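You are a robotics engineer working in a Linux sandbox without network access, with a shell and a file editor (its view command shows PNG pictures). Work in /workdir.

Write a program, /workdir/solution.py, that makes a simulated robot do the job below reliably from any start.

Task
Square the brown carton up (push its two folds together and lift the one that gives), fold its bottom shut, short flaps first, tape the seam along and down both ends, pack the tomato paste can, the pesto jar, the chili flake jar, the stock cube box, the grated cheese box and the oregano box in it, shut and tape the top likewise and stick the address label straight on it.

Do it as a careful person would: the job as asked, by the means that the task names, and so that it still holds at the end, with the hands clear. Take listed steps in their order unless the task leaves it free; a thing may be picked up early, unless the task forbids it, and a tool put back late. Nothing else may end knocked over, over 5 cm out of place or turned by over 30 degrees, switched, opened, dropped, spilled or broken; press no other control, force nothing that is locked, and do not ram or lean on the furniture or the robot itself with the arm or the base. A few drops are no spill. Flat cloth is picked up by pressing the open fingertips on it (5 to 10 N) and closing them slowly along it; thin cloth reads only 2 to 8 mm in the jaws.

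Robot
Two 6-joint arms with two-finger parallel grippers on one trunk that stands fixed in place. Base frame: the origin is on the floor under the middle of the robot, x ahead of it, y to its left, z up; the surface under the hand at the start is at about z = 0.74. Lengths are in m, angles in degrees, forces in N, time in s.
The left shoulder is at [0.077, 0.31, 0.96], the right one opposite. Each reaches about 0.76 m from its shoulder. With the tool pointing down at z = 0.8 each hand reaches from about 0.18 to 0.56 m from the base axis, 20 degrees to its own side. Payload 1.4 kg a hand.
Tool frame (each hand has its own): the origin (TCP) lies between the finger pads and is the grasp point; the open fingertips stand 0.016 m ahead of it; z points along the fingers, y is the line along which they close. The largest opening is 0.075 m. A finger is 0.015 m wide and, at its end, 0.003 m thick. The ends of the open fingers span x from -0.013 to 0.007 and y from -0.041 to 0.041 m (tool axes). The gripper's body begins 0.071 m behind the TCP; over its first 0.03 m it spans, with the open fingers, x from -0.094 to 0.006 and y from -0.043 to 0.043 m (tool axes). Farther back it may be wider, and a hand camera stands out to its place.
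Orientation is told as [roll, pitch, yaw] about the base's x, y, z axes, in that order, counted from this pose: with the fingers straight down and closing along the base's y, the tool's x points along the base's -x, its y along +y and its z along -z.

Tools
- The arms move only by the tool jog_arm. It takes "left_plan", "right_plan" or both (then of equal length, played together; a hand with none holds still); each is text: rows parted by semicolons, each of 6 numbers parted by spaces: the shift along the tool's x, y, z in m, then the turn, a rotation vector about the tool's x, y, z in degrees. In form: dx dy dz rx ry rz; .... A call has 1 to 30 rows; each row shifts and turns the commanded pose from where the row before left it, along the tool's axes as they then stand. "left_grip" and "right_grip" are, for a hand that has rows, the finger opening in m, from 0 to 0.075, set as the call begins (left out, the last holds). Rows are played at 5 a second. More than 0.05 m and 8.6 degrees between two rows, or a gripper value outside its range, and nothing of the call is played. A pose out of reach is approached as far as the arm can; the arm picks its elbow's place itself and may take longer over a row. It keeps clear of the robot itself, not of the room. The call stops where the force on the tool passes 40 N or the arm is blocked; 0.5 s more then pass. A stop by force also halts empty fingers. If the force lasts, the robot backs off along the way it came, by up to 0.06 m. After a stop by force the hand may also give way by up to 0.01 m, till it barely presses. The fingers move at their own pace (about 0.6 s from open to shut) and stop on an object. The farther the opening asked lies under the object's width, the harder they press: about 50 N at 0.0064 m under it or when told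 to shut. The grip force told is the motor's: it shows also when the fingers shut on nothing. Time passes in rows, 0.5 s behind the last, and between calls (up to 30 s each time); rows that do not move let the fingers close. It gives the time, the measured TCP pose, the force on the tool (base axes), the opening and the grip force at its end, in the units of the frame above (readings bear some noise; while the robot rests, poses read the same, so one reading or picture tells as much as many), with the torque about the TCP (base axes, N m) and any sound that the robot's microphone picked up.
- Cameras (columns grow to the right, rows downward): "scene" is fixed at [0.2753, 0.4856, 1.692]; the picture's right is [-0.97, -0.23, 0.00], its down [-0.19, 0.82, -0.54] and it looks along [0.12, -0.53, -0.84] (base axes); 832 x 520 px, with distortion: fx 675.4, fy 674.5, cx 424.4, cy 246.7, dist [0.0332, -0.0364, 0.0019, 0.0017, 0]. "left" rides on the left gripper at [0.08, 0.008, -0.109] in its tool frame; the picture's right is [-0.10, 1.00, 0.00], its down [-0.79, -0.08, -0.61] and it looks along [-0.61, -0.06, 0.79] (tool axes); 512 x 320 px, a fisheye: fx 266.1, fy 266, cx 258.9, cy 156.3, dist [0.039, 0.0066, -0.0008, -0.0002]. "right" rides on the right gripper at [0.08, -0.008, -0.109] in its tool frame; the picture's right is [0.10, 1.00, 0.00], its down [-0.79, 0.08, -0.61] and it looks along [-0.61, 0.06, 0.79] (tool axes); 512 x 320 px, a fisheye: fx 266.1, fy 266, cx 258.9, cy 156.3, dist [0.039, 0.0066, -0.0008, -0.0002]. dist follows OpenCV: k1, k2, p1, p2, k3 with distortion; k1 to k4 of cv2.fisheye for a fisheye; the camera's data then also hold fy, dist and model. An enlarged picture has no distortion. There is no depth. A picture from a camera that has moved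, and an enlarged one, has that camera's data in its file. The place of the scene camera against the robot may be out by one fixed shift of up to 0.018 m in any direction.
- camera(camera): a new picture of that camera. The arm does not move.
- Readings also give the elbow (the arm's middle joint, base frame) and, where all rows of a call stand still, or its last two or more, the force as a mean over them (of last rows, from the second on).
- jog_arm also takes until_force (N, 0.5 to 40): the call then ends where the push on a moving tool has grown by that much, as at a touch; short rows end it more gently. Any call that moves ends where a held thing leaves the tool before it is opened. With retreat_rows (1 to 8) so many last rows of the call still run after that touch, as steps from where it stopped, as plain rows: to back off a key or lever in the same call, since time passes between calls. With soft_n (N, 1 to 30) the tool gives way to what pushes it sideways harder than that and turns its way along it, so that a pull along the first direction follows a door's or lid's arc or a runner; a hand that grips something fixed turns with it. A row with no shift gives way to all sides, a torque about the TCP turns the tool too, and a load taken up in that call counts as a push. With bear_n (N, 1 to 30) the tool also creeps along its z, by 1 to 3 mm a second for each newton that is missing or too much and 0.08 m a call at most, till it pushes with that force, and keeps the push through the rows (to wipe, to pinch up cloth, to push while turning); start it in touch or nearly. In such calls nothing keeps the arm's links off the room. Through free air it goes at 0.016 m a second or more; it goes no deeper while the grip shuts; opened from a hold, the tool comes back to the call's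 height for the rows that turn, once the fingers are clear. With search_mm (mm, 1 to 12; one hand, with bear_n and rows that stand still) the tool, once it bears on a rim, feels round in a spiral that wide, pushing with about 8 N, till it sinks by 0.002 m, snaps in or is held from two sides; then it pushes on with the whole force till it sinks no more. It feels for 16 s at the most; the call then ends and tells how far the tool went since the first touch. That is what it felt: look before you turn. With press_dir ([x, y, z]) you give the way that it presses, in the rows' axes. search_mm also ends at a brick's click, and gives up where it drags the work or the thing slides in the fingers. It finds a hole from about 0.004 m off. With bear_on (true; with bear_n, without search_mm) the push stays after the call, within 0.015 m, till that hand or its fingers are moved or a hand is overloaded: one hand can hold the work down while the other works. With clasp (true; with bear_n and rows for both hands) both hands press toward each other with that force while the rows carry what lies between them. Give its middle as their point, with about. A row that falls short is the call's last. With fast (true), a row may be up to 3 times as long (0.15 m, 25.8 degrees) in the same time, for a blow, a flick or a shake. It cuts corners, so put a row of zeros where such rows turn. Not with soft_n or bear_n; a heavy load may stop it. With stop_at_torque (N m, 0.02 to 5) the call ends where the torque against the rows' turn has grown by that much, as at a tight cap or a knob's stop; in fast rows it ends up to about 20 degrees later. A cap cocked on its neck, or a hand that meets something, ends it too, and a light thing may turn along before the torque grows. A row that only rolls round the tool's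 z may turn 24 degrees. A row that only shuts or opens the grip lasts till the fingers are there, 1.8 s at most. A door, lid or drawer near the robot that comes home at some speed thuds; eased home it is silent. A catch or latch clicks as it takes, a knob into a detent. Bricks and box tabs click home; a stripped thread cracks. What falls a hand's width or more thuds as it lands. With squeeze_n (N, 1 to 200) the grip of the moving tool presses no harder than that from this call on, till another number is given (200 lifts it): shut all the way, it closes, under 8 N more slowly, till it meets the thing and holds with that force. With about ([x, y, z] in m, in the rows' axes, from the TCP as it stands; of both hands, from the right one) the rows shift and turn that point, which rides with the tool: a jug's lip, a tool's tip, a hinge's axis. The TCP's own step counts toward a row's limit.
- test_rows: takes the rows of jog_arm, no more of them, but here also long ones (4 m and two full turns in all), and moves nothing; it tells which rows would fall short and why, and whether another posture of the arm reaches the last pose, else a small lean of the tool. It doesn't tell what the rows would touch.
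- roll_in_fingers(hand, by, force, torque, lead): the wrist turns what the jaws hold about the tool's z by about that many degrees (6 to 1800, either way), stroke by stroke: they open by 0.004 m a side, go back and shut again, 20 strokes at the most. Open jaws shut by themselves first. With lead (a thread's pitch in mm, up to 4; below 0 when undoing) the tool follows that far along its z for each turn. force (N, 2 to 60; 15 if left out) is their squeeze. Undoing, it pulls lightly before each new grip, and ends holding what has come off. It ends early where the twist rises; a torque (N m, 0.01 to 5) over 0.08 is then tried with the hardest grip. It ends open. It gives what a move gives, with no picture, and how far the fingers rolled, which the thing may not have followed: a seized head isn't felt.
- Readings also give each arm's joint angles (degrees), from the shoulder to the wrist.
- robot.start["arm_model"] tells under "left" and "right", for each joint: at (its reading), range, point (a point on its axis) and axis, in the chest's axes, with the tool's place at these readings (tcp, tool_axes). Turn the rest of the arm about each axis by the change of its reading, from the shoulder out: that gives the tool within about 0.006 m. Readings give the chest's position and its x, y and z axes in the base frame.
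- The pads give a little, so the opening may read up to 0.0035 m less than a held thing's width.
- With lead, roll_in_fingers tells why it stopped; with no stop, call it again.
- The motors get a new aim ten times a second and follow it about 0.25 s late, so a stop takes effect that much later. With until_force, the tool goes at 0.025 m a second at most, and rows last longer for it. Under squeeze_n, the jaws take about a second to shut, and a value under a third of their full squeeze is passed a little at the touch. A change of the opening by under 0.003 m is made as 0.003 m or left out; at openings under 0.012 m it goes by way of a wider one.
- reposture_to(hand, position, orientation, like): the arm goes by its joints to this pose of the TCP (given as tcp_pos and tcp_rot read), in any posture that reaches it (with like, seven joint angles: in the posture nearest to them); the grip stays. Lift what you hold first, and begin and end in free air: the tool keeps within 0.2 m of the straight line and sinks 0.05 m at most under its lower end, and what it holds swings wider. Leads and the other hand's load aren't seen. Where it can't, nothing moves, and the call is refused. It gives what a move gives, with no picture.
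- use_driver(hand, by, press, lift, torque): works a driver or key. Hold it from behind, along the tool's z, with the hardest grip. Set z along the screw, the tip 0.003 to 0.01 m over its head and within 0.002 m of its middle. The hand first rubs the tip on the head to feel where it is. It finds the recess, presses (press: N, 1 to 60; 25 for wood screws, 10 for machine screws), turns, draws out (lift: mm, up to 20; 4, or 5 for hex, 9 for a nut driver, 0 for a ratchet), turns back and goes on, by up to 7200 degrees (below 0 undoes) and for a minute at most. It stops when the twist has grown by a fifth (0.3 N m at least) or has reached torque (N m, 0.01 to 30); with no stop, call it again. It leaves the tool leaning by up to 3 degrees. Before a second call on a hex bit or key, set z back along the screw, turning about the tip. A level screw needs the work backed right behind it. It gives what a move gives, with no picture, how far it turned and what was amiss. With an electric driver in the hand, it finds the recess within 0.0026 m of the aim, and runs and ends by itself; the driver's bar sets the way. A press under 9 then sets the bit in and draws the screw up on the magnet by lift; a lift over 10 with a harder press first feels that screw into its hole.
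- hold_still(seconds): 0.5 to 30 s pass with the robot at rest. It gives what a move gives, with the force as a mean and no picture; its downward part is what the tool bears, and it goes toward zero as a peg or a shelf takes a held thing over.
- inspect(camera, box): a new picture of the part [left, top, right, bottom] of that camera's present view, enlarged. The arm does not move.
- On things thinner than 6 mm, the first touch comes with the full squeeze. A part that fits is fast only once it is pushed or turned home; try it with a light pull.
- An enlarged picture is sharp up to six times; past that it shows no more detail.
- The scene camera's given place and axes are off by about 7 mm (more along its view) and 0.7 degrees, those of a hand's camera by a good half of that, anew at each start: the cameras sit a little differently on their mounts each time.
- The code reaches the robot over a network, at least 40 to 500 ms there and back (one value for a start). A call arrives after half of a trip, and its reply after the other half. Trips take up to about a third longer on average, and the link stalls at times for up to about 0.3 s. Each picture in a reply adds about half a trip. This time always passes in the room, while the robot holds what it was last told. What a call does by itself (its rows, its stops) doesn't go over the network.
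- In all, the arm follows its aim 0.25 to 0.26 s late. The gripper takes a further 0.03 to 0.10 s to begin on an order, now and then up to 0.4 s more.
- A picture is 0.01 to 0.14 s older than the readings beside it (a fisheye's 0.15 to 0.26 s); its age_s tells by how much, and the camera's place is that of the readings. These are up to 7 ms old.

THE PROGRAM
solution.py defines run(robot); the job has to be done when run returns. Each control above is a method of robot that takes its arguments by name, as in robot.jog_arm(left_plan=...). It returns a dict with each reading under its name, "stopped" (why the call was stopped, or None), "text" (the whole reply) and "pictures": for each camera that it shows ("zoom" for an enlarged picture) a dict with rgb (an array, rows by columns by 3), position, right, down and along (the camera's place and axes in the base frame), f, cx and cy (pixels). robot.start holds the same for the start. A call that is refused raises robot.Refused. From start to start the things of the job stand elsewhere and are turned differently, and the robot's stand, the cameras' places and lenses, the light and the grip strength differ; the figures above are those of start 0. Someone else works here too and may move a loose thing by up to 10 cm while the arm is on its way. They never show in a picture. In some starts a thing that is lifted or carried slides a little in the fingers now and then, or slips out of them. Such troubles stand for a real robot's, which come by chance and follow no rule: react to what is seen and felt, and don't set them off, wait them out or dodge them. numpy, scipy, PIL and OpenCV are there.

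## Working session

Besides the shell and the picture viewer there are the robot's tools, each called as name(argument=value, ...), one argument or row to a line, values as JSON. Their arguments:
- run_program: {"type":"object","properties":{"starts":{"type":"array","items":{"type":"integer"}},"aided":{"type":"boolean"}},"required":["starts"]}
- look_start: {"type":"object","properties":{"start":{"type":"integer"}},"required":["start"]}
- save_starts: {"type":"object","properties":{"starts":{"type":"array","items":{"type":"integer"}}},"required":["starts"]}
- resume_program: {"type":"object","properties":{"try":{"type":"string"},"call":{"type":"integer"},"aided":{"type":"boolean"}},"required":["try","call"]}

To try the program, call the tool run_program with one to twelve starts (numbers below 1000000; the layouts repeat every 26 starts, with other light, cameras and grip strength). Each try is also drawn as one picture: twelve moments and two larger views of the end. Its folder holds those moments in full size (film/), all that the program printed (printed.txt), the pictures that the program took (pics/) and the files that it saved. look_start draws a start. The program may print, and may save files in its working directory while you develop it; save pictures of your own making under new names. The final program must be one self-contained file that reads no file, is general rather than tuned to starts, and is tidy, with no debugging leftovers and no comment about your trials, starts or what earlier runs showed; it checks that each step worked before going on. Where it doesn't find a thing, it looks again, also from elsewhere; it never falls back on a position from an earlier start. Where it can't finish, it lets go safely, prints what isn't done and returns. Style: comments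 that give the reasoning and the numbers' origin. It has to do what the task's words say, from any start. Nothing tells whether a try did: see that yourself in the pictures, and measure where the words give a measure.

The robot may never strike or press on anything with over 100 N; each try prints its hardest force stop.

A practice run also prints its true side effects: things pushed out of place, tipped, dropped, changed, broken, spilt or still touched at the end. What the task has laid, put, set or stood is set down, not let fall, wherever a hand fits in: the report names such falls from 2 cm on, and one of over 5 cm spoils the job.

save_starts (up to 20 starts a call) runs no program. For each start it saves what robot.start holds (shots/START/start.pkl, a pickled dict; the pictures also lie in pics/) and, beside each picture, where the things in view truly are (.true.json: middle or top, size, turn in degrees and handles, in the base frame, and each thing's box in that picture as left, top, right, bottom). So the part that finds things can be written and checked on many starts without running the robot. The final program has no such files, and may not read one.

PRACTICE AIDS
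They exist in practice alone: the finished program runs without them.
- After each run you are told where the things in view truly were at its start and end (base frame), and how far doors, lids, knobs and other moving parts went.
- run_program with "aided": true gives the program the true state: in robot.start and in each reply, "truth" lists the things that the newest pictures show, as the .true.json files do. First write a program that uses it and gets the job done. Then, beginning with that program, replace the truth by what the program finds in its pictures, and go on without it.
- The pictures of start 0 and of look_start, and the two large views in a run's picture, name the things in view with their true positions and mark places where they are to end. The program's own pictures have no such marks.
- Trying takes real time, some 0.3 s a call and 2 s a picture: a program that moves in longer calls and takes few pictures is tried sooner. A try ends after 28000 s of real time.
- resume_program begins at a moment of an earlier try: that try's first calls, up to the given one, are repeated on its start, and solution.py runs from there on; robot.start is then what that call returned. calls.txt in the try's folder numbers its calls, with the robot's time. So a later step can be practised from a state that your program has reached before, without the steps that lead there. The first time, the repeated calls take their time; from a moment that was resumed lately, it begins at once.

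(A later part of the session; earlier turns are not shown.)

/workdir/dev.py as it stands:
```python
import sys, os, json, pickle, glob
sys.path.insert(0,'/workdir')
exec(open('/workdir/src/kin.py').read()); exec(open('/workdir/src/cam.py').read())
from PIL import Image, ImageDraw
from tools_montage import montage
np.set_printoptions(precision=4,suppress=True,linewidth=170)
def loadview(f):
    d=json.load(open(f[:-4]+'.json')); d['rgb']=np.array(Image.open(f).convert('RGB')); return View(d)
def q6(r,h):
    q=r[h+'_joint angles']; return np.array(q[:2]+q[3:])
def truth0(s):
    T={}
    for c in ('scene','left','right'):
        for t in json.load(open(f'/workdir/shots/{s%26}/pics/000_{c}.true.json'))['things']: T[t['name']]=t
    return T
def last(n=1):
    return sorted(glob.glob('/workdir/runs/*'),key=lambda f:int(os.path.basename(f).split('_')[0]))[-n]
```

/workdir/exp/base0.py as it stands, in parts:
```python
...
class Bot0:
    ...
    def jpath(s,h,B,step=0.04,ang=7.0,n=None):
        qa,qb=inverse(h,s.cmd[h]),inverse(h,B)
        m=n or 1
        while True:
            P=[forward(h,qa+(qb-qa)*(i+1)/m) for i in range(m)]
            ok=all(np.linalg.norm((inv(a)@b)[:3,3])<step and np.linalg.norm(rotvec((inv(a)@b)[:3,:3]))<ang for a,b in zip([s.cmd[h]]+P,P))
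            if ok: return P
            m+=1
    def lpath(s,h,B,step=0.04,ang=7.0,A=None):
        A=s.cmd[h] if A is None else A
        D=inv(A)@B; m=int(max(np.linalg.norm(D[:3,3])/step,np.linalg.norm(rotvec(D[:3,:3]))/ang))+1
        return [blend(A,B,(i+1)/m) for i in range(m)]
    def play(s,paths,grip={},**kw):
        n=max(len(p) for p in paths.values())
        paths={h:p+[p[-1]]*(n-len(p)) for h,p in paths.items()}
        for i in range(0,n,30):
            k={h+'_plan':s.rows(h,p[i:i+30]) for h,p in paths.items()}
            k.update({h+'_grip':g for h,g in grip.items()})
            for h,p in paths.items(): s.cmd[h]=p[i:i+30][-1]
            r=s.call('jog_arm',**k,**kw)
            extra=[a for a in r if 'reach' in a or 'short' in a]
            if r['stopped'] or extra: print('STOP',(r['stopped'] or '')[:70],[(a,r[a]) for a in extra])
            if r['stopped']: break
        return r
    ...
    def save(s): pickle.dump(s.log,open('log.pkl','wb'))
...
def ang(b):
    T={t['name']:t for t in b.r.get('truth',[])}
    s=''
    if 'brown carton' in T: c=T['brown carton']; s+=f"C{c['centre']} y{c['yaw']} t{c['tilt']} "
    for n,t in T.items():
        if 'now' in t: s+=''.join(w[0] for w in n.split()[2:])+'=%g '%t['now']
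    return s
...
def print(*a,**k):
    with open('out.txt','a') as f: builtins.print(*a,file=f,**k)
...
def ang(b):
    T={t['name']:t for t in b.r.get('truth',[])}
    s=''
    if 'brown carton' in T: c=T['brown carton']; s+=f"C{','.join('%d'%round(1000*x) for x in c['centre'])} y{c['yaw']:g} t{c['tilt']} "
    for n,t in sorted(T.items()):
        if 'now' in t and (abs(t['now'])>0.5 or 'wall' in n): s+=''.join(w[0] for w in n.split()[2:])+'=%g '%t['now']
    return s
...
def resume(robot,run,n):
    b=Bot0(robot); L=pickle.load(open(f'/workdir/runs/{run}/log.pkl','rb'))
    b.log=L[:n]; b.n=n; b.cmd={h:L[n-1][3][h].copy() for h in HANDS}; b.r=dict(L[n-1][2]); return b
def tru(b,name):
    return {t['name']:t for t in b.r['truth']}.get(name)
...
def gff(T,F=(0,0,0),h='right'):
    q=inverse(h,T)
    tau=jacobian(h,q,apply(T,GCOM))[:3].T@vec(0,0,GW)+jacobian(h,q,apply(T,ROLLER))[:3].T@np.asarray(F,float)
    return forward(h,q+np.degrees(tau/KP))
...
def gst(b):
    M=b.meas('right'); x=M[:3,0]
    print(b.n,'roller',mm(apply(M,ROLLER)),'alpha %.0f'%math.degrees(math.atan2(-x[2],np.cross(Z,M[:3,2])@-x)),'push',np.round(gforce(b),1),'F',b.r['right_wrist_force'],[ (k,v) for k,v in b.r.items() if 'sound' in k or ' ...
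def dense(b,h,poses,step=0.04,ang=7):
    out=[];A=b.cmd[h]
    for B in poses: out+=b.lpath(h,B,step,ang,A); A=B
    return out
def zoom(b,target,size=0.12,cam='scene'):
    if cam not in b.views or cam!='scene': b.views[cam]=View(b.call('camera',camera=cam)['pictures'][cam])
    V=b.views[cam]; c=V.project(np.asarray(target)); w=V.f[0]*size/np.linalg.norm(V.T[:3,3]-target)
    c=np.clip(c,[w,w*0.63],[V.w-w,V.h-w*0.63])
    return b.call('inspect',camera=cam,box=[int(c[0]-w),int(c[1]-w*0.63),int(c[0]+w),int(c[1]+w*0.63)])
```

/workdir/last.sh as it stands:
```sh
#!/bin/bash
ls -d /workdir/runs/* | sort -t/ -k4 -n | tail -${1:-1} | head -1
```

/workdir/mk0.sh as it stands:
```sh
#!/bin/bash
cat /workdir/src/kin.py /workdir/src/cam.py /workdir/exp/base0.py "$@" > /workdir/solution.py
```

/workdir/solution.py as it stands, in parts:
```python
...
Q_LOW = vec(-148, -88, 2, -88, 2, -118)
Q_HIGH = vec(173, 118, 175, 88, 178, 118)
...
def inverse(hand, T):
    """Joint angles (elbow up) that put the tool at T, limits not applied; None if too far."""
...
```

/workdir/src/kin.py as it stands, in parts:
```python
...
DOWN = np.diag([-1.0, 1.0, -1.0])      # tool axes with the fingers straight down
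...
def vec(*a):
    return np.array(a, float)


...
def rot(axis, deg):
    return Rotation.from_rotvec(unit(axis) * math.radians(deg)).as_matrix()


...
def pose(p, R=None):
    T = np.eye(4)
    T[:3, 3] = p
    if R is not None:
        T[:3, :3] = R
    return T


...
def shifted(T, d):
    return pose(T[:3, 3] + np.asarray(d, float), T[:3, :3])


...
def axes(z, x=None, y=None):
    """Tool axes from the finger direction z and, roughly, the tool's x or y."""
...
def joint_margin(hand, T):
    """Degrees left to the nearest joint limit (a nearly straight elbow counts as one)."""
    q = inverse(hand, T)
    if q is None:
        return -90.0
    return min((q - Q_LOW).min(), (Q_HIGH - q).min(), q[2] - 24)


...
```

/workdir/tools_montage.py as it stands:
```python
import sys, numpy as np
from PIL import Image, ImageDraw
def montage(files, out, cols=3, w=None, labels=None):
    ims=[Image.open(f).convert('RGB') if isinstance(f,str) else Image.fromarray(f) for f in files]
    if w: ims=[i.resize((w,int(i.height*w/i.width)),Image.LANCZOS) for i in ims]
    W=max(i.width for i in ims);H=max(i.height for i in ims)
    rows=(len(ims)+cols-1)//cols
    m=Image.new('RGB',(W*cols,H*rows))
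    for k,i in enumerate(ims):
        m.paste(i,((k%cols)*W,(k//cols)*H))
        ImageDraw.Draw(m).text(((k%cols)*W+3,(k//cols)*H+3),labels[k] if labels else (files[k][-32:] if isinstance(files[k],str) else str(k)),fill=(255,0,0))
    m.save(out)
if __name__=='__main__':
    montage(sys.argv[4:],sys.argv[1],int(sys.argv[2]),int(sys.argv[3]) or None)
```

View /workdir/tmp/m.png

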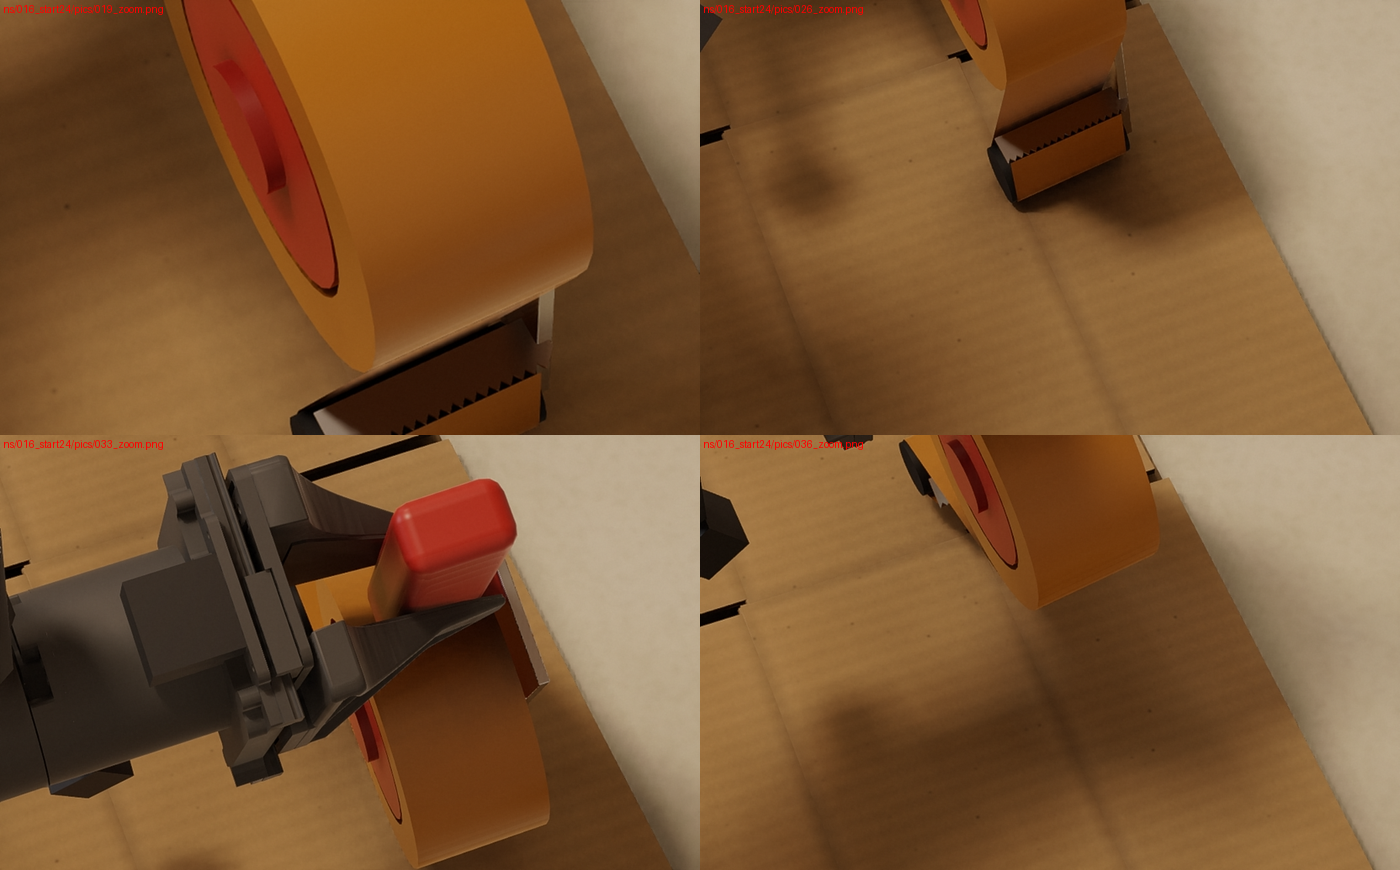

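```bash
cd /workdir; python3 tools_montage.py tmp/m.png 4 400 runs/005_start24/pics/*zoom.png runs/007_start24/pics/*zoom.png runs/006_start23/pics/*zoom.png; ls tmp
```

```text
m.png
m1.png
m2.pngTraceback (most recent call last):
  File "/workdir/tools_montage.py", line 14, in <module>
    montage(sys.argv[4:],sys.argv[1],int(sys.argv[2]),int(sys.argv[3]) or None)
    ~~~~~~~^^^^^^^^^^^^^^^^^^^^^^^^^^^^^^^^^^^^^^^^^^^^^^^^^^^^^^^^^^^^^^^^^^^^
  File "/workdir/tools_montage.py", line 4, in montage
    ims=[Image.open(f).convert('RGB') if isinstance(f,str) else Image.fromarray(f) for f in files]
         ~~~~~~~~~~^^^
    fp = builtins.open(filename, "rb")
FileNotFoundError: [Errno 2] No such file or directory: 'runs/007_start24/pics/*zoom.png'
```

View /workdir/tmp/m.png

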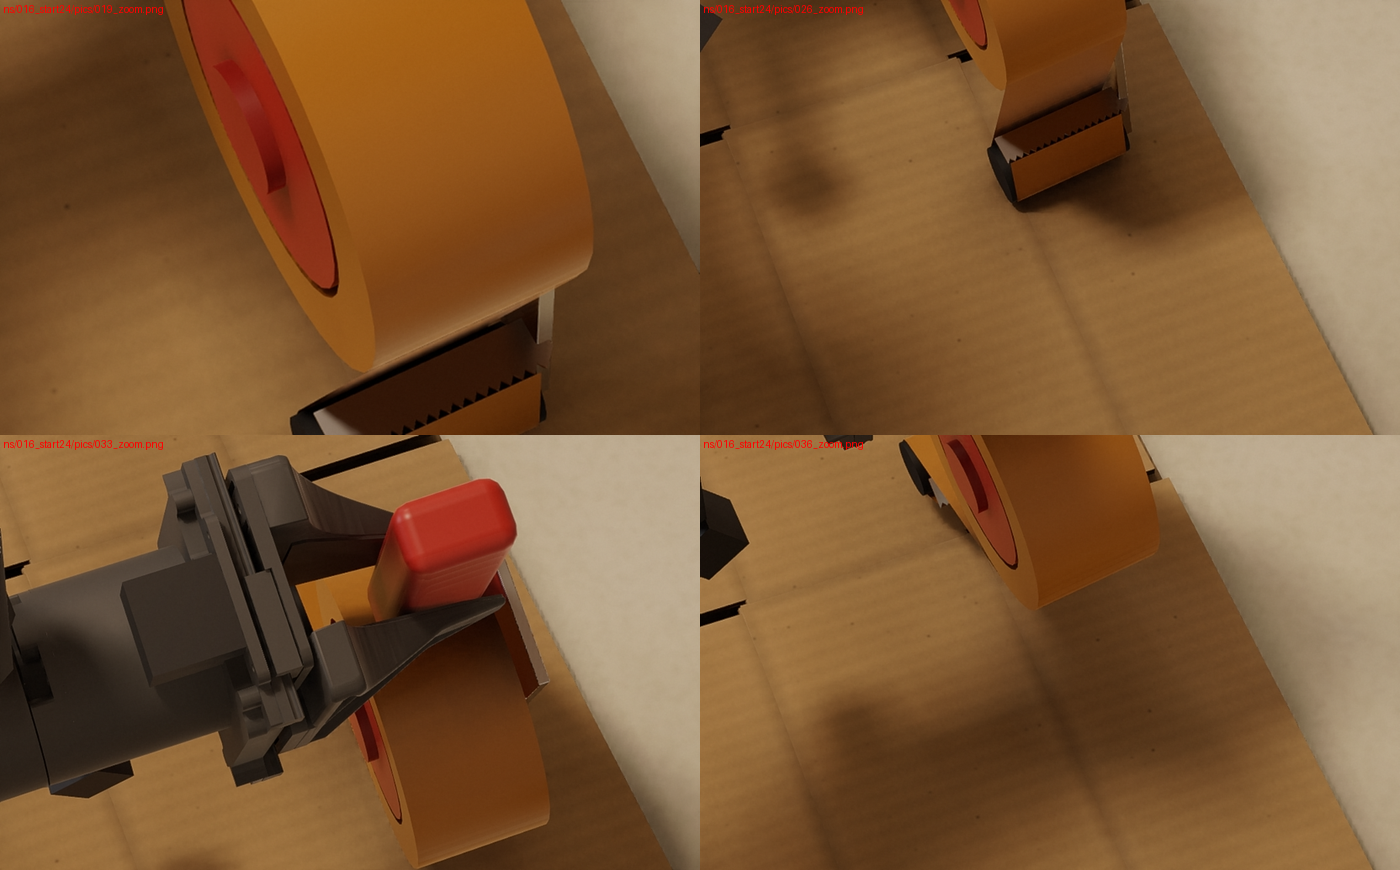

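```bash
cd /workdir; python3 tools_montage.py tmp/m.png 4 380 runs/005_start24/pics/*zoom.png runs/006_start23/pics/*zoom.png
```

```text
(no output)
```

View /workdir/tmp/m.png

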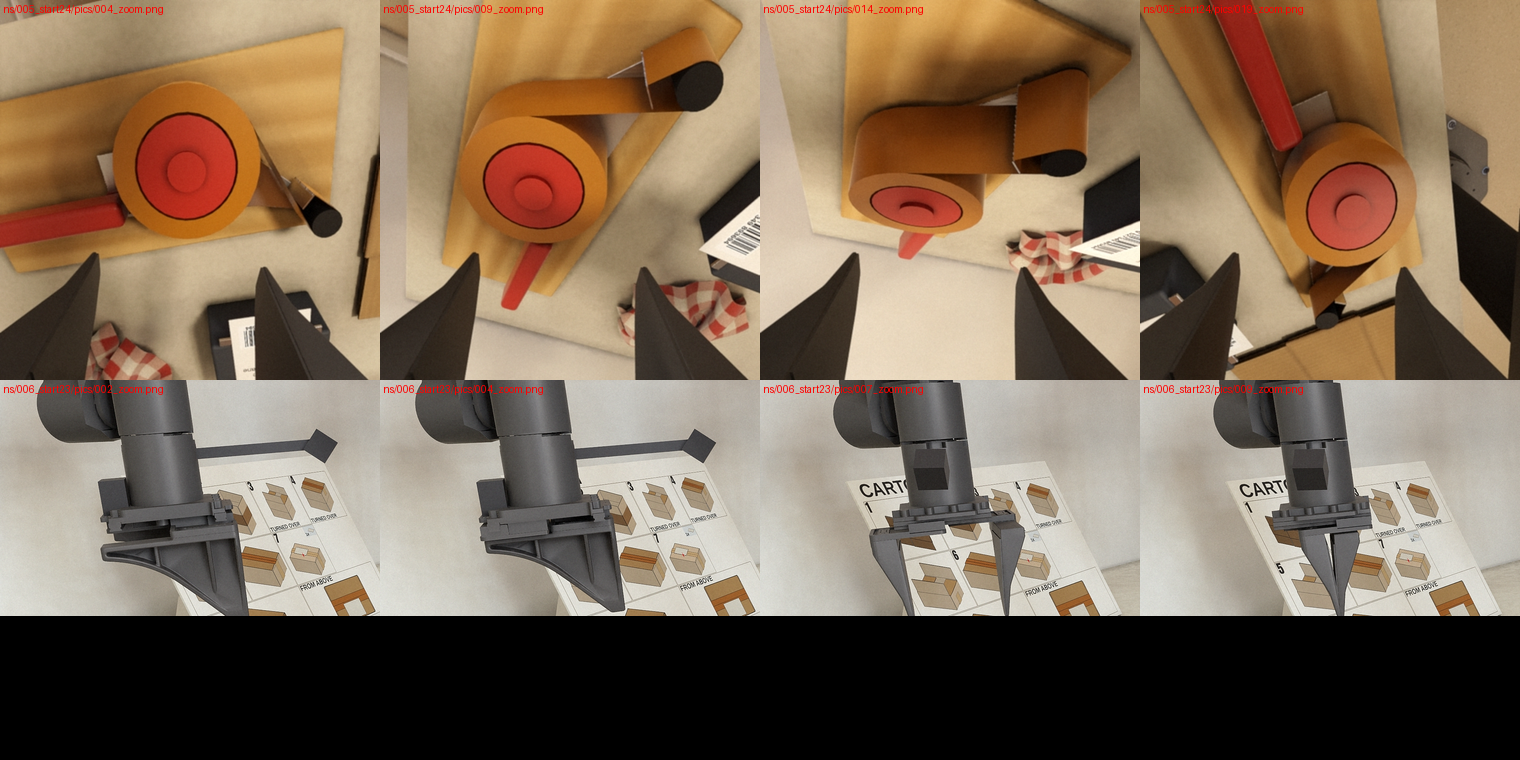

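```bash
cd /workdir; cat > tmp/reach.py <<'EOF'
exec(open('/workdir/dev.py').read())
ROLLER=vec(0.1915,0.033,-0.006)
def gunT(p,alpha,phi,theta=0):
    a=math.radians(alpha)
    R=rot(Z,phi)@axes(X,x=vec(0,-math.cos(a),-math.sin(a)))
    T=pose(p-R@ROLLER,R)
    return T@pose([0,0,0],rot(Y,theta))
def margin(c,phi,theta,ztop,a0=90,a1=50):
    t=rot(Z,phi)@Y; m=99; 
    for s,dz,a in ((-0.132,-0.045,a0),(-0.12,0.012,a0),(0,0.012,(a0+a1)/2),(0.12,0.012,a1),(0.132,-0.045,a1),(0.132,-0.045,a1+15)):
        T=gunT(vec(*c,ztop+dz)+s*t,a,phi,theta); m=min(m,joint_margin('right',T))
    return m
for theta in (0,25):
  for phi in (0,30,45,60,75,90):
    print('theta',theta,'phi',phi,' cols y=-0.15..0.10')
    for x in (0.40,0.46,0.52):
        print('  x',x,[int(margin((x,y),phi,theta,0.926)) for y in np.arange(-0.15,0.11,0.05)],[int(margin((x,y),phi,theta,0.845)) for y in np.arange(-0.15,0.11,0.05)])
EOF
python3 tmp/reach.py
```

```text
theta 0 phi 0  cols y=-0.15..0.10
  x 0.4 [21, 19, 17, 1, -90, -90] [6, 7, 10, 15, -90, -90]
  x 0.46 [28, 25, 23, -90, -90, -90] [18, 18, 21, -2, -90, -90]
  x 0.52 [34, 31, -90, -90, -90, -90] [26, 26, 20, -90, -90, -90]
theta 0 phi 30  cols y=-0.15..0.10
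  x 0.4 [33, 38, 38, 37, 36, 33] [16, 21, 26, 26, 27, 28]
  x 0.46 [38, 42, 45, 44, 42, 26] [18, 23, 28, 29, 30, 32]
  x 0.52 [41, 43, 47, 51, 41, 11] [21, 26, 31, 35, 36, 30]
theta 0 phi 45  cols y=-0.15..0.10
  x 0.4 [21, 29, 38, 42, 45, 48] [8, 14, 18, 23, 29, 32]
  x 0.46 [24, 34, 40, 42, 46, 52] [13, 15, 19, 25, 31, 38]
  x 0.52 [31, 39, 41, 44, 48, 49] [14, 18, 22, 27, 33, 40]
theta 0 phi 60  cols y=-0.15..0.10
  x 0.4 [10, 16, 25, 34, 40, 43] [-4, 5, 13, 16, 20, 25]
  x 0.46 [13, 19, 28, 37, 41, 44] [0, 9, 13, 17, 21, 27]
  x 0.52 [19, 25, 31, 35, 29, 19] [8, 13, 15, 19, 23, 29]
theta 0 phi 75  cols y=-0.15..0.10
  x 0.4 [7, 9, 13, 20, 29, 36] [-9, -7, 0, 10, 14, 18]
  x 0.46 [7, 12, 17, 24, 29, 18] [-7, -2, 5, 12, 15, 19]
  x 0.52 [-90, -90, -90, -90, -90, -90] [2, 7, 12, 14, 6, -90]
theta 0 phi 90  cols y=-0.15..0.10
  x 0.4 [-90, 2, 8, 12, 18, 16] [-90, -9, -7, -1, 7, 13]
  x 0.46 [-90, 2, 3, -90, -90, -90] [-90, -3, 0, 6, 10, -90]
  x 0.52 [-90, -90, -90, -90, -90, -90] [-90, -90, -90, -90, -90, -90]
theta 25 phi 0  cols y=-0.15..0.10
  x 0.4 [-90, -90, -90, -90, -90, -90] [18, -90, -90, -90, -90, -90]
  x 0.46 [-90, -90, -90, -90, -90, -90] [20, -90, -90, -90, -90, -90]
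  x 0.52 [-90, -90, -90, -90, -90, -90] [-90, -90, -90, -90, -90, -90]
theta 25 phi 30  cols y=-0.15..0.10
  x 0.4 [30, 28, 27, 16, -90, -90] [30, 28, 27, 27, 8, -90]
  x 0.46 [37, 35, 33, 11, -90, -90] [37, 35, 33, 32, 1, -90]
  x 0.52 [39, 41, 33, -90, -90, -90] [44, 41, 39, 31, -90, -90]
theta 25 phi 45  cols y=-0.15..0.10
  x 0.4 [38, 37, 36, 35, 35, 6] [32, 37, 36, 35, 35, 35]
  x 0.46 [37, 41, 41, 39, 34, 0] [36, 45, 44, 42, 41, 34]
  x 0.52 [-5, 7, 8, 1, -90, -90] [39, 41, 42, 39, 34, 25]
theta 25 phi 60  cols y=-0.15..0.10
  x 0.4 [32, 37, 40, 39, 34, 25] [17, 26, 36, 46, 46, 46]
  x 0.46 [-90, 1, 5, 0, -90, -90] [18, 27, 37, 39, 34, 25]
  x 0.52 [-90, -90, -90, -90, -90, -90] [-90, -90, -8, -90, -90, -90]
theta 25 phi 75  cols y=-0.15..0.10
  x 0.4 [-90, -90, -3, -90, -90, -90] [7, 11, 18, 28, 32, 22]
  x 0.46 [-90, -90, -90, -90, -90, -90] [-90, -90, -90, -90, -90, -90]
  x 0.52 [-90, -90, -90, -90, -90, -90] [-90, -90, -90, -90, -90, -90]
theta 25 phi 90  cols y=-0.15..0.10
  x 0.4 [-90, -90, -90, -90, -90, -90] [-90, -90, -90, -90, -90, -90]
  x 0.46 [-90, -90, -90, -90, -90, -90] [-90, -90, -90, -90, -90, -90]
  x 0.52 [-90, -90, -90, -90, -90, -90] [-90, -90, -90, -90, -90, -90]
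```

```bash
cd /workdir; cat > exp/e10.py <<'EOF'
def run(robot):
    b=resume(robot,'015_start24',8); L,R='left','right'
    phi=40; t=rot(Z,phi)@Y; p0=vec(0.48,-0.17,0.74+0.014+0.012)
    b.play({L:b.jpath(L,pose([0.3,0.4,1.0],DOWN))})
    b.play({R:b.lpath(R,shifted(b.cmd[R],[0.04,0.1,0.1]))})
    b.play({R:b.jpath(R,gff(gunT(p0+0.1*Z,50,phi)),ang=5)}); gst(b); print(tru(b,'red tape gun'))
    b.play({R:dense(b,R,[gff(gunT(p0+0.01*Z,50,phi))],0.02)}); gst(b)
    s=0
    for F in (4,8,14,20):
        b.play({R:dense(b,R,[gff(gunT(p0+s*t,50,phi),F*-Z)],0.02)}); gst(b)
        s+=0.04
        b.play({R:dense(b,R,[gff(gunT(p0+s*t,50,phi),F*-Z)],0.01)}); gst(b); print(ang(b)); print(tru(b,'red tape gun'))
        zoom(b,p0+s*t-0.03*t,0.12)
    print([t['name'] for t in b.r['truth']])
    b.save()
EOF
./mk0.sh exp/e10.py
```

```text
(no output)
```

resume_program(
  try="runs/015_start24",
  call=8,
  aided=true,
)

```text
start 24: the program ran to its end; ended at 42 s after 18 calls; force stops 0; side effects: parcel gun is still touched; picture: runs/017_start24/film.png
truly, at the start (base frame, m): brown carton middle [0.39, 0.01, 0.742], turned -90.0 degrees; tomato paste can middle [0.317, 0.31, 0.78], turned -95.0 degrees; brown carton inside top [0.345, 0.01, 0.828], turned -90.0 degrees; pesto jar middle [0.415, 0.31, 0.782], turned -90.0 degrees; chili flake jar middle [0.513, 0.31, 0.784], turned -85.0 degrees; stock cube box middle [0.317, 0.21, 0.764], turned -91.0 degrees; grated cheese box middle [0.415, 0.21, 0.778], turned -86.0 degrees; oregano box middle [0.513, 0.21, 0.774], turned -92.0 degrees; address label middle [0.504, -0.395, 0.815], turned -90.0 degrees; brown carton front bottom flap middle [0.296, 0.01, 0.742], turned to 0.0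 degrees (shut 90.0, open 0.0); brown carton left bottom flap middle [0.3, 0.045, 0.749], turned to 0.0 degrees (shut 90.0, open 0.0); goods board middle [0.415, 0.26, 0.744], turned -90.0 degrees; brown carton back bottom flap middle [0.296, -0.16, 0.752], turned to 0.0 degrees (shut 90.0, open 0.0); brown carton left wall middle [0.39, 0.045, 0.749], turned to 2.0 degrees (shut 90.0, open 0.0); brown carton right bottom flap middle [0.3, -0.195, 0.745], turned to -0.0 degrees (shut 90.0, open 0.0); brown carton back wall middle [0.39, -0.16, 0.752], turned to 178.0 degrees (shut 90.0, open 0.0)
truly, at the end (base frame, m): brown carton middle [0.39, 0.01, 0.746], turned -90.0 degrees; tomato paste can middle [0.317, 0.31, 0.78], turned -95.0 degrees; brown carton inside top [0.345, 0.007, 0.833], turned -90.0 degrees; pesto jar middle [0.415, 0.31, 0.782], turned -90.0 degrees; chili flake jar middle [0.513, 0.31, 0.784], turned -85.0 degrees; stock cube box middle [0.317, 0.21, 0.764], turned -91.0 degrees; grated cheese box middle [0.415, 0.21, 0.778], turned -86.0 degrees; oregano box middle [0.513, 0.21, 0.774], turned -92.0 degrees; address label middle [0.504, -0.395, 0.815], turned -90.0 degrees; red tape gun middle [0.332, -0.071, 0.898], turned -56.0 degrees; brown carton front bottom flap middle [0.296, 0.01, 0.746], turned to -0.0 degrees (shut 90.0, open 0.0); brown carton left bottom flap middle [0.3, 0.045, 0.754], turned to 0.0 degrees (shut 90.0, open 0.0); brown carton left wall middle [0.39, 0.045, 0.754], turned to 2.0 degrees (shut 90.0, open 0.0); brown carton back bottom flap middle [0.296, -0.16, 0.75], turned to 0.0 degrees (shut 90.0, open 0.0); brown carton back wall middle [0.39, -0.16, 0.75], turned to 178.0 degrees (shut 90.0, open 0.0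); brown carton right bottom flap middle [0.3, -0.195, 0.742], turned to 0.0 degrees (shut 90.0, open 0.0)
truly, parts that move: brown carton front bottom flap turns from 90 (shut) to 0 (open) degrees: 0 at the start, 0 to 0 on the way, -0 at the end; brown carton left bottom flap turns from 90 (shut) to 0 (open) degrees: 0 at the start, 0 to 0 on the way, 0 at the end; brown carton back bottom flap turns from 90 (shut) to 0 (open) degrees: 0 at the start, 0 to 0 on the way, 0 at the end; brown carton left wall turns from 90 (shut) to 0 (open) degrees: 2 at the start, 2 to 2 on the way, 2 at the end; brown carton right bottom flap turns from 90 (shut) to 0 (open) degrees: -0 at the start, -0 to -0 on the way, 0 at the end; brown carton back wall turns from 90 (shut) to 0 (open) degrees: 178 at the start, 178 to 178 on the way, 178 at the end; brown carton right wall turns from 90 (shut) to 0 (open) degrees: 2 at the start, 2 to 2 on the way, 2 at the end; brown carton back top flap turns from 90 (shut) to 0 (open) degrees: 0 at the start, 0 to 0.4 on the way, 0.3 at the end
```

```bash
cd /workdir; d=$(./last.sh); cat $d/out.txt | cut -c1-400; python3 tools_montage.py tmp/m.png 2 600 $d/pics/*zoom.png
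```

```text
STOP  [('right hand out of reach, approached as far as the arm can', 'row 3 (row 3: joint 4 at its end (1 is at the shoulder); short by 0.026 m and 0.0 degrees)')]
12 roller 465,-208,825 alpha 51 push [ 11.5  -5.7 -17.5] F [0.6, -0.8, -6.1] []
{'name': 'red tape gun', 'centre': [0.43, -0.17, 0.965], 'size': [0.307, 0.125, 0.058], 'yaw': -47.0, 'tilt': 91, 'foot_top_z': [0.807, 1.123], 'handles': [[0.38, -0.115, 1.025]]}
STOP  [('right hand out of reach, approached as far as the arm can', 'row 3 (row 3: joint 4 at its end (1 is at the shoulder); short by 0.018 m and 0.0 degrees)')]
13 roller 464,-208,789 alpha 51 push [ 16.6  -1.8 -11.9] F [-0.1, 0.3, -2.2] []
14 roller 453,-211,764 alpha 52 push [ 14.2  -2.  -14.1] F [0.8, -1.2, -6.0] []
15 roller 428,-184,765 alpha 51 push [ 14.3  -0.9 -13.4] F [0.6, 0.9, -3.4] []
C390,10,746 y-90 t2 bw=178 rw=2 
{'name': 'red tape gun', 'centre': [0.403, -0.145, 0.904], 'size': [0.307, 0.125, 0.058], 'yaw': -50.0, 'tilt': 88, 'foot_top_z': [0.746, 1.063], 'handles': [[0.355, -0.089, 0.965]]}
18 roller 426,-185,763 alpha 52 push [ 13.4  -0.8 -16.4] F [-2.8, 0.6, 3.9] []
19 roller 401,-158,763 alpha 51 push [ 17.4   0.8 -19.8] F [0.4, -0.9, -1.3] []
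C390,10,746 y-90 t2 bw=178 lw=2 rw=2 
{'name': 'red tape gun', 'centre': [0.379, -0.118, 0.904], 'size': [0.307, 0.125, 0.058], 'yaw': -51.0, 'tilt': 88, 'foot_top_z': [0.746, 1.061], 'handles': [[0.331, -0.06, 0.962]]}
21 roller 401,-160,761 alpha 51 push [ 15.7   0.3 -24.8] F [-1.1, 0.1, 7.9] []
22 roller 377,-138,762 alpha 49 push [ 19.8   1.7 -28.2] F [0.5, -1.0, 4.4] []
C390,10,746 y-90 t2 bw=178 lw=2 
{'name': 'red tape gun', 'centre': [0.356, -0.093, 0.902], 'size': [0.307, 0.125, 0.058], 'yaw': -53.0, 'tilt': 87, 'foot_top_z': [0.746, 1.057], 'handles': [[0.308, -0.032, 0.958]]}
24 roller 374,-138,757 alpha 49 push [ 20.9   1.3 -35.8] F [-0.3, -0.1, 10.8] []
25 roller 351,-123,758 alpha 47 push [ 18.3   1.5 -32.7] F [1.9, -2.8, 8.9] []
C390,10,746 y-90 t2 bw=178 lw=2 
{'name': 'red tape gun', 'centre': [0.332, -0.071, 0.898], 'size': [0.307, 0.125, 0.058], 'yaw': -56.0, 'tilt': 85, 'foot_top_z': [0.746, 1.049], 'handles': [[0.285, -0.005, 0.948]]}
['brown carton', 'tomato paste can', 'brown carton inside', 'pesto jar', 'chili flake jar', 'stock cube box', 'grated cheese box', 'oregano box', 'address label', 'red tape gun', 'brown carton front bottom flap', 'brown carton left bottom flap', 'brown carton left wall', 'brown carton back bottom flap', 'brown carton back wall', 'brown carton right bottom flap']
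```

View /workdir/tmp/m.png

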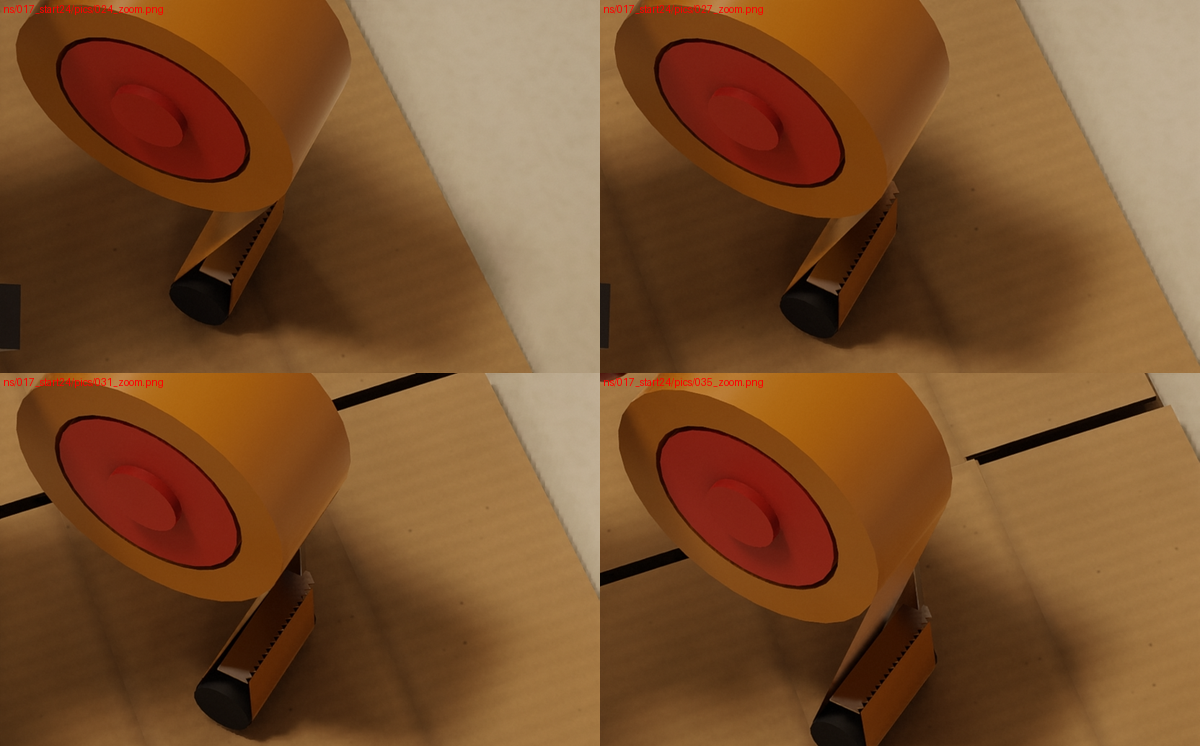

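```bash
cd /workdir; python3 - <<'EOF'
s=open('exp/base0.py').read()
s=s.replace("""        n=max(len(p) for p in paths.values())
""","""        n=max(len(p) for p in paths.values())
        for h,p in paths.items():
            for i,T in enumerate(p):
                q=inverse(h,T)
                assert q is not None and min((q-Q_LOW).min(),(Q_HIGH-q).min())>0,(h,i,len(p),q,T)
""")
open('exp/base0.py','w').write(s)
EOF
cat > exp/e10.py <<'EOF'
def run(robot):
    b=resume(robot,'015_start24',8); L,R='left','right'
    phi=30; t=rot(Z,phi)@Y; p0=vec(0.50,-0.10,0.74+0.014+0.012)
    b.play({L:b.jpath(L,pose([0.3,0.4,1.0],DOWN))})
    b.play({R:b.jpath(R,gff(gunT(p0+0.2*Z,50,phi)),ang=5)}); gst(b); print(tru(b,'red tape gun'))
    b.play({R:dense(b,R,[gff(gunT(p0+0.02*Z,50,phi))],0.03)}); gst(b)
    for a in (15,30,75,100,125,138):
        b.play({R:dense(b,R,[gff(gunT(p0+0.02*Z,a,phi))],0.03)})
        b.play({R:dense(b,R,[gff(gunT(p0,a,phi),F*-Z) for F in (0,4,8,10,10,10,10,10,10,10,10,10,10)],0.01)}); gst(b); print(tru(b,'red tape gun'))
        b.play({R:dense(b,R,[gff(gunT(p0+0.06*t,a,phi),10*-Z+3*t)],0.005)}); gst(b); print(ang(b))
        b.play({R:dense(b,R,[gff(gunT(p0+0.06*t+0.02*Z,a,phi))],0.02)}); gst(b)
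        zoom(b,p0+0.05*t,0.12)
    b.save()
EOF
./mk0.sh exp/e10.py; python3 - <<'EOF'
exec(open('/workdir/solution.py').read())
import builtins
for a in (15,30,75,100,125,138):
    builtins.print(a,[inverse('right',gff(gunT(vec(0.5,-0.1,0.766)+s*rot(Z,30)@Y,a,30),-10*Z)).round() for s in (0,0.06)])
EOF
```

```text
15 [array([ 58.,  57., 126., -90., 118., -67.]), array([ 66.,  59., 118., -85., 126., -67.])]
30 [array([ 54.,  43., 133., -83., 114., -53.]), array([ 62.,  46., 126., -79., 122., -53.])]
75 [array([ 27.,  19., 141., -63.,  87., -15.]), array([ 38.,  19., 140., -63.,  98., -15.])]
100 [array([  9.,  24., 136., -65.,  69.,   7.]), array([ 19.,  22., 140., -66.,  79.,   7.])]
125 [array([ -3.,  40., 126., -74.,  57.,  28.]), array([  5.,  37., 133., -77.,  65.,  28.])]
138 [array([ -7.,  51., 119., -78.,  53.,  40.]), array([  0.,  48., 128., -83.,  60.,  40.])]
```

```bash
cd /workdir; sed -i 's/(15,30,75,100,125,138)/(25,75,100,125,138)/' exp/e10.py; ./mk0.sh exp/e10.py
```

```text
(no output)
```

resume_program(
  try="runs/015_start24",
  call=8,
  aided=true,
)

```text
start 24: the program crashed; ended at 28 s after 4 calls; force stops 0; side effects: parcel gun is still touched; picture: runs/018_start24/film.png
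truly, at the start (base frame, m): brown carton middle [0.39, 0.01, 0.742], turned -90.0 degrees; tomato paste can middle [0.317, 0.31, 0.78], turned -95.0 degrees; brown carton inside top [0.345, 0.01, 0.828], turned -90.0 degrees; pesto jar middle [0.415, 0.31, 0.782], turned -90.0 degrees; chili flake jar middle [0.513, 0.31, 0.784], turned -85.0 degrees; stock cube box middle [0.317, 0.21, 0.764], turned -91.0 degrees; grated cheese box middle [0.415, 0.21, 0.778], turned -86.0 degrees; oregano box middle [0.513, 0.21, 0.774], turned -92.0 degrees; address label middle [0.504, -0.395, 0.815], turned -90.0 degrees; brown carton front bottom flap middle [0.296, 0.01, 0.742], turned to 0.0 degrees (shut 90.0, open 0.0); brown carton left bottom flap middle [0.3, 0.045, 0.749], turned to 0.0 degrees (shut 90.0, open 0.0); goods board middle [0.415, 0.26, 0.744], turned -90.0 degrees; brown carton back bottom flap middle [0.296, -0.16, 0.752], turned to 0.0 degrees (shut 90.0, open 0.0); brown carton left wall middle [0.39, 0.045, 0.749], turned to 2.0 degrees (shut 90.0, open 0.0); brown carton right bottom flap middle [0.3, -0.195, 0.745], turned to -0.0 degrees (shut 90.0, open 0.0); brown carton back wall middle [0.39, -0.16, 0.752], turned to 178.0 degrees (shut 90.0, open 0.0)
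truly, at the end (base frame, m): brown carton middle [0.39, 0.01, 0.742], turned -90.0 degrees; tomato paste can middle [0.317, 0.31, 0.78], turned -95.0 degrees; brown carton inside top [0.345, 0.01, 0.828], turned -90.0 degrees; pesto jar middle [0.415, 0.31, 0.782], turned -90.0 degrees; chili flake jar middle [0.513, 0.31, 0.784], turned -85.0 degrees; stock cube box middle [0.317, 0.21, 0.764], turned -91.0 degrees; grated cheese box middle [0.415, 0.21, 0.778], turned -86.0 degrees; oregano box middle [0.513, 0.21, 0.774], turned -92.0 degrees; address label middle [0.504, -0.395, 0.815], turned -90.0 degrees; red tape gun middle [0.478, -0.059, 0.92], turned -56.0 degrees; brown carton left top flap middle [0.48, 0.045, 0.749], turned to 0.0 degrees (shut 90.0, open 0.0); brown carton front top flap middle [0.484, 0.01, 0.742], turned to 0.0 degrees (shut 90.0, open 0.0); brown carton left wall middle [0.39, 0.045, 0.749], turned to 2.0 degrees (shut 90.0, open 0.0); brown carton back top flap middle [0.484, -0.16, 0.752], turned to 0.0 degrees (shut 90.0, open 0.0); brown carton back wall middle [0.39, -0.16, 0.752], turned to 178.0 degrees (shut 90.0, open 0.0); brown carton left bottom flap middle [0.3, 0.045, 0.749], turned to 0.0 degrees (shut 90.0, open 0.0)
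truly, parts that move: brown carton front bottom flap turns from 90 (shut) to 0 (open) degrees: 0 at the start, 0 to 0 on the way, 0 at the end; brown carton left bottom flap turns from 90 (shut) to 0 (open) degrees: 0 at the start, 0 to 0 on the way, 0 at the end; brown carton back bottom flap turns from 90 (shut) to 0 (open) degrees: 0 at the start, 0 to 0 on the way, 0 at the end; brown carton left wall turns from 90 (shut) to 0 (open) degrees: 2 at the start, 2 to 2 on the way, 2 at the end; brown carton right bottom flap turns from 90 (shut) to 0 (open) degrees: -0 at the start, -0 to -0 on the way, -0 at the end; brown carton back wall turns from 90 (shut) to 0 (open) degrees: 178 at the start, 178 to 178 on the way, 178 at the end; brown carton right wall turns from 90 (shut) to 0 (open) degrees: 2 at the start, 2 to 2 on the way, 2 at the end; brown carton back top flap turns from 90 (shut) to 0 (open) degrees: 0 at the start, 0 to 0 on the way, 0 at the end
Traceback (most recent call last):
  File "solution.py", line 375, in run
    b.play({R:dense(b,R,[gff(gunT(p0+0.02*Z,a,phi))],0.03)})
    ~~~~~~^^^^^^^^^^^^^^^^^^^^^^^^^^^^^^^^^^^^^^^^^^^^^^^^^^
  File "solution.py", line 256, in play
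    assert q is not None and min((q-Q_LOW).min(),(Q_HIGH-q).min())>0,(h,i,len(p),q,T)
           ^^^^^^^^^^^^^^^^^^^^^^^^^^^^^^^^^^^^^^^^^^^^^^^^^^^^^^^^^
AssertionError: ('right', 3, 4, array([ 55.4638,  42.4405, 131.8945, -88.4661, 115.4638, -67.3561]), array([[ 0.4778, -0.1551,  0.8647,  0.4266],
       [-0.7756,  0.3878,  0.4981,  0.0419],
       [-0.4126, -0.9086,  0.065 ,  0.9149],
       [ 0.    ,  0.    ,  0.    ,  1.    ]]))
```

```bash
cd /workdir; d=$(./last.sh); cat $d/out.txt | cut -c1-200; python3 tools_montage.py tmp/m.png 3 450 $d/pics/*zoom.png
```

```text
11 roller 499,-97,967 alpha 51 push [ 3.2 -0.6 -2.5] F [2.4, 3.0, -3.3] []
{'name': 'red tape gun', 'centre': [0.473, -0.05, 1.107], 'size': [0.307, 0.125, 0.058], 'yaw': -57.0, 'tilt': 91, 'foot_top_z': [0.95, 1.264], 'handles': [[0.433, 0.012, 1.166]]}
12 roller 500,-97,788 alpha 51 push [ 5.8 -0.6 -4.5] F [-0.8, -0.1, -1.5] []Traceback (most recent call last):
  File "/workdir/tools_montage.py", line 14, in <module>
    montage(sys.argv[4:],sys.argv[1],int(sys.argv[2]),int(sys.argv[3]) or None)
    ~~~~~~~^^^^^^^^^^^^^^^^^^^^^^^^^^^^^^^^^^^^^^^^^^^^^^^^^^^^^^^^^^^^^^^^^^^^
  File "/workdir/tools_montage.py", line 4, in montage
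    ims=[Image.open(f).convert('RGB') if isinstance(f,str) else Image.fromarray(f) for f in files]
         ~~~~~~~~~~^^^
    fp = builtins.open(filename, "rb")
FileNotFoundError: [Errno 2] No such file or directory: '/workdir/runs/018_start24/pics/*zoom.png'
```

View /workdir/tmp/m.png

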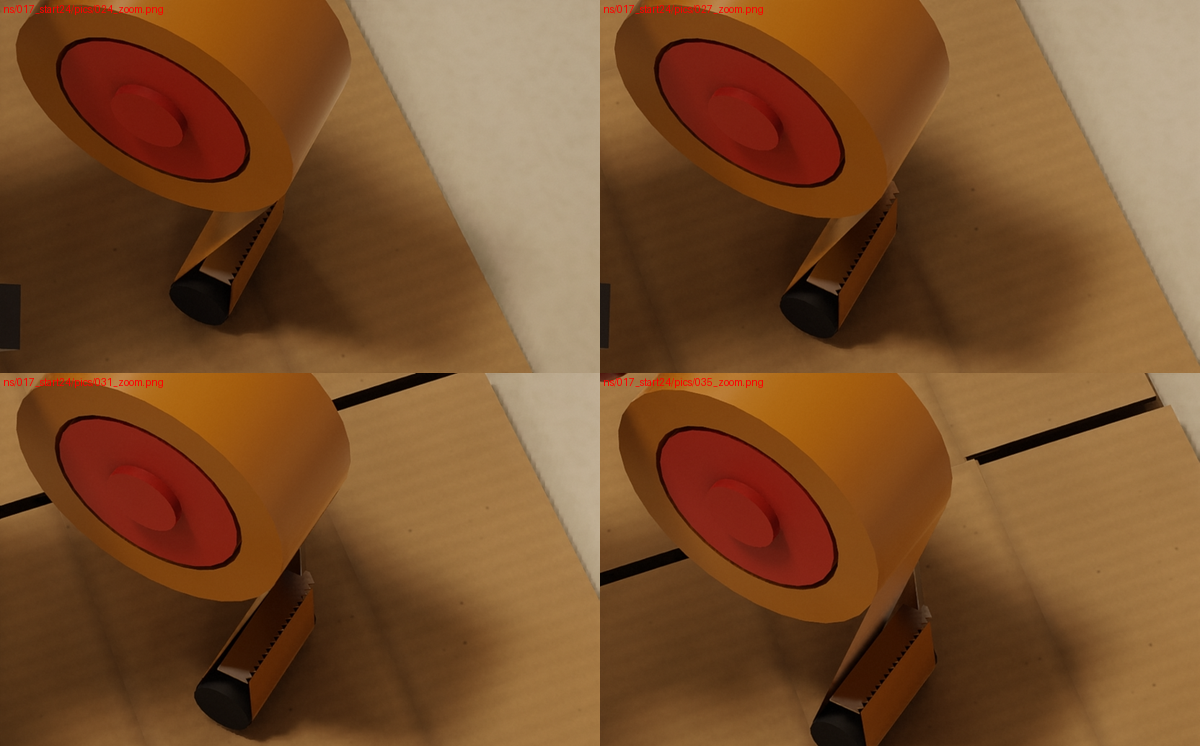

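```bash
cd /workdir; cat > dry.py <<'EOF'
# dry run of an exploration script: ideal robot, no physics
import os,sys,pickle,builtins
os.makedirs('/workdir/tmp/dry',exist_ok=True); os.chdir('/workdir/tmp/dry')
if os.path.exists('out.txt'): os.remove('out.txt')
G={}; exec(open('/workdir/solution.py').read(),G)
import json,numpy as np
start=pickle.load(open(f'/workdir/shots/{sys.argv[1]}/start.pkl','rb'))
T={}
for c in ('scene','left','right'):
    for t in json.load(open(f'/workdir/shots/{sys.argv[1]}/pics/000_{c}.true.json'))['things']: T[t['name']]=t
start['truth']=list(T.values())
class R: pass
robot=R(); robot.start=start
def call(s,name,**k):
    s.n+=1; r=dict(s.r); r['pictures']=dict(start['pictures']); r['pictures']['zoom']=start['pictures']['left']; r['stopped']=None
    r={a:b for a,b in r.items() if 'reach' not in a}
    for h in ('left','right'):
        C=s.cmd[h]; r[h+'_tcp_pos']=list(C[:3,3]); r[h+'_tcp_rot']=list(G['axes_to_rpy'](C[:3,:3])); q=list(G['inverse'](h,C)); r[h+'_joint angles']=q[:2]+[0]+q[2:]
    s.r=r; return r
G['Bot0'].call=call; G['Bot0'].save=lambda s:None
G['run'](robot); builtins.print('dry ok')
EOF
sed -i 's/(25,75,100,125,138)/(33,75,100,125,138)/; s/vec(0.50,-0.10/vec(0.51,-0.10/' exp/e10.py; ./mk0.sh exp/e10.py; python3 dry.py 24
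```

```text
dry ok
```

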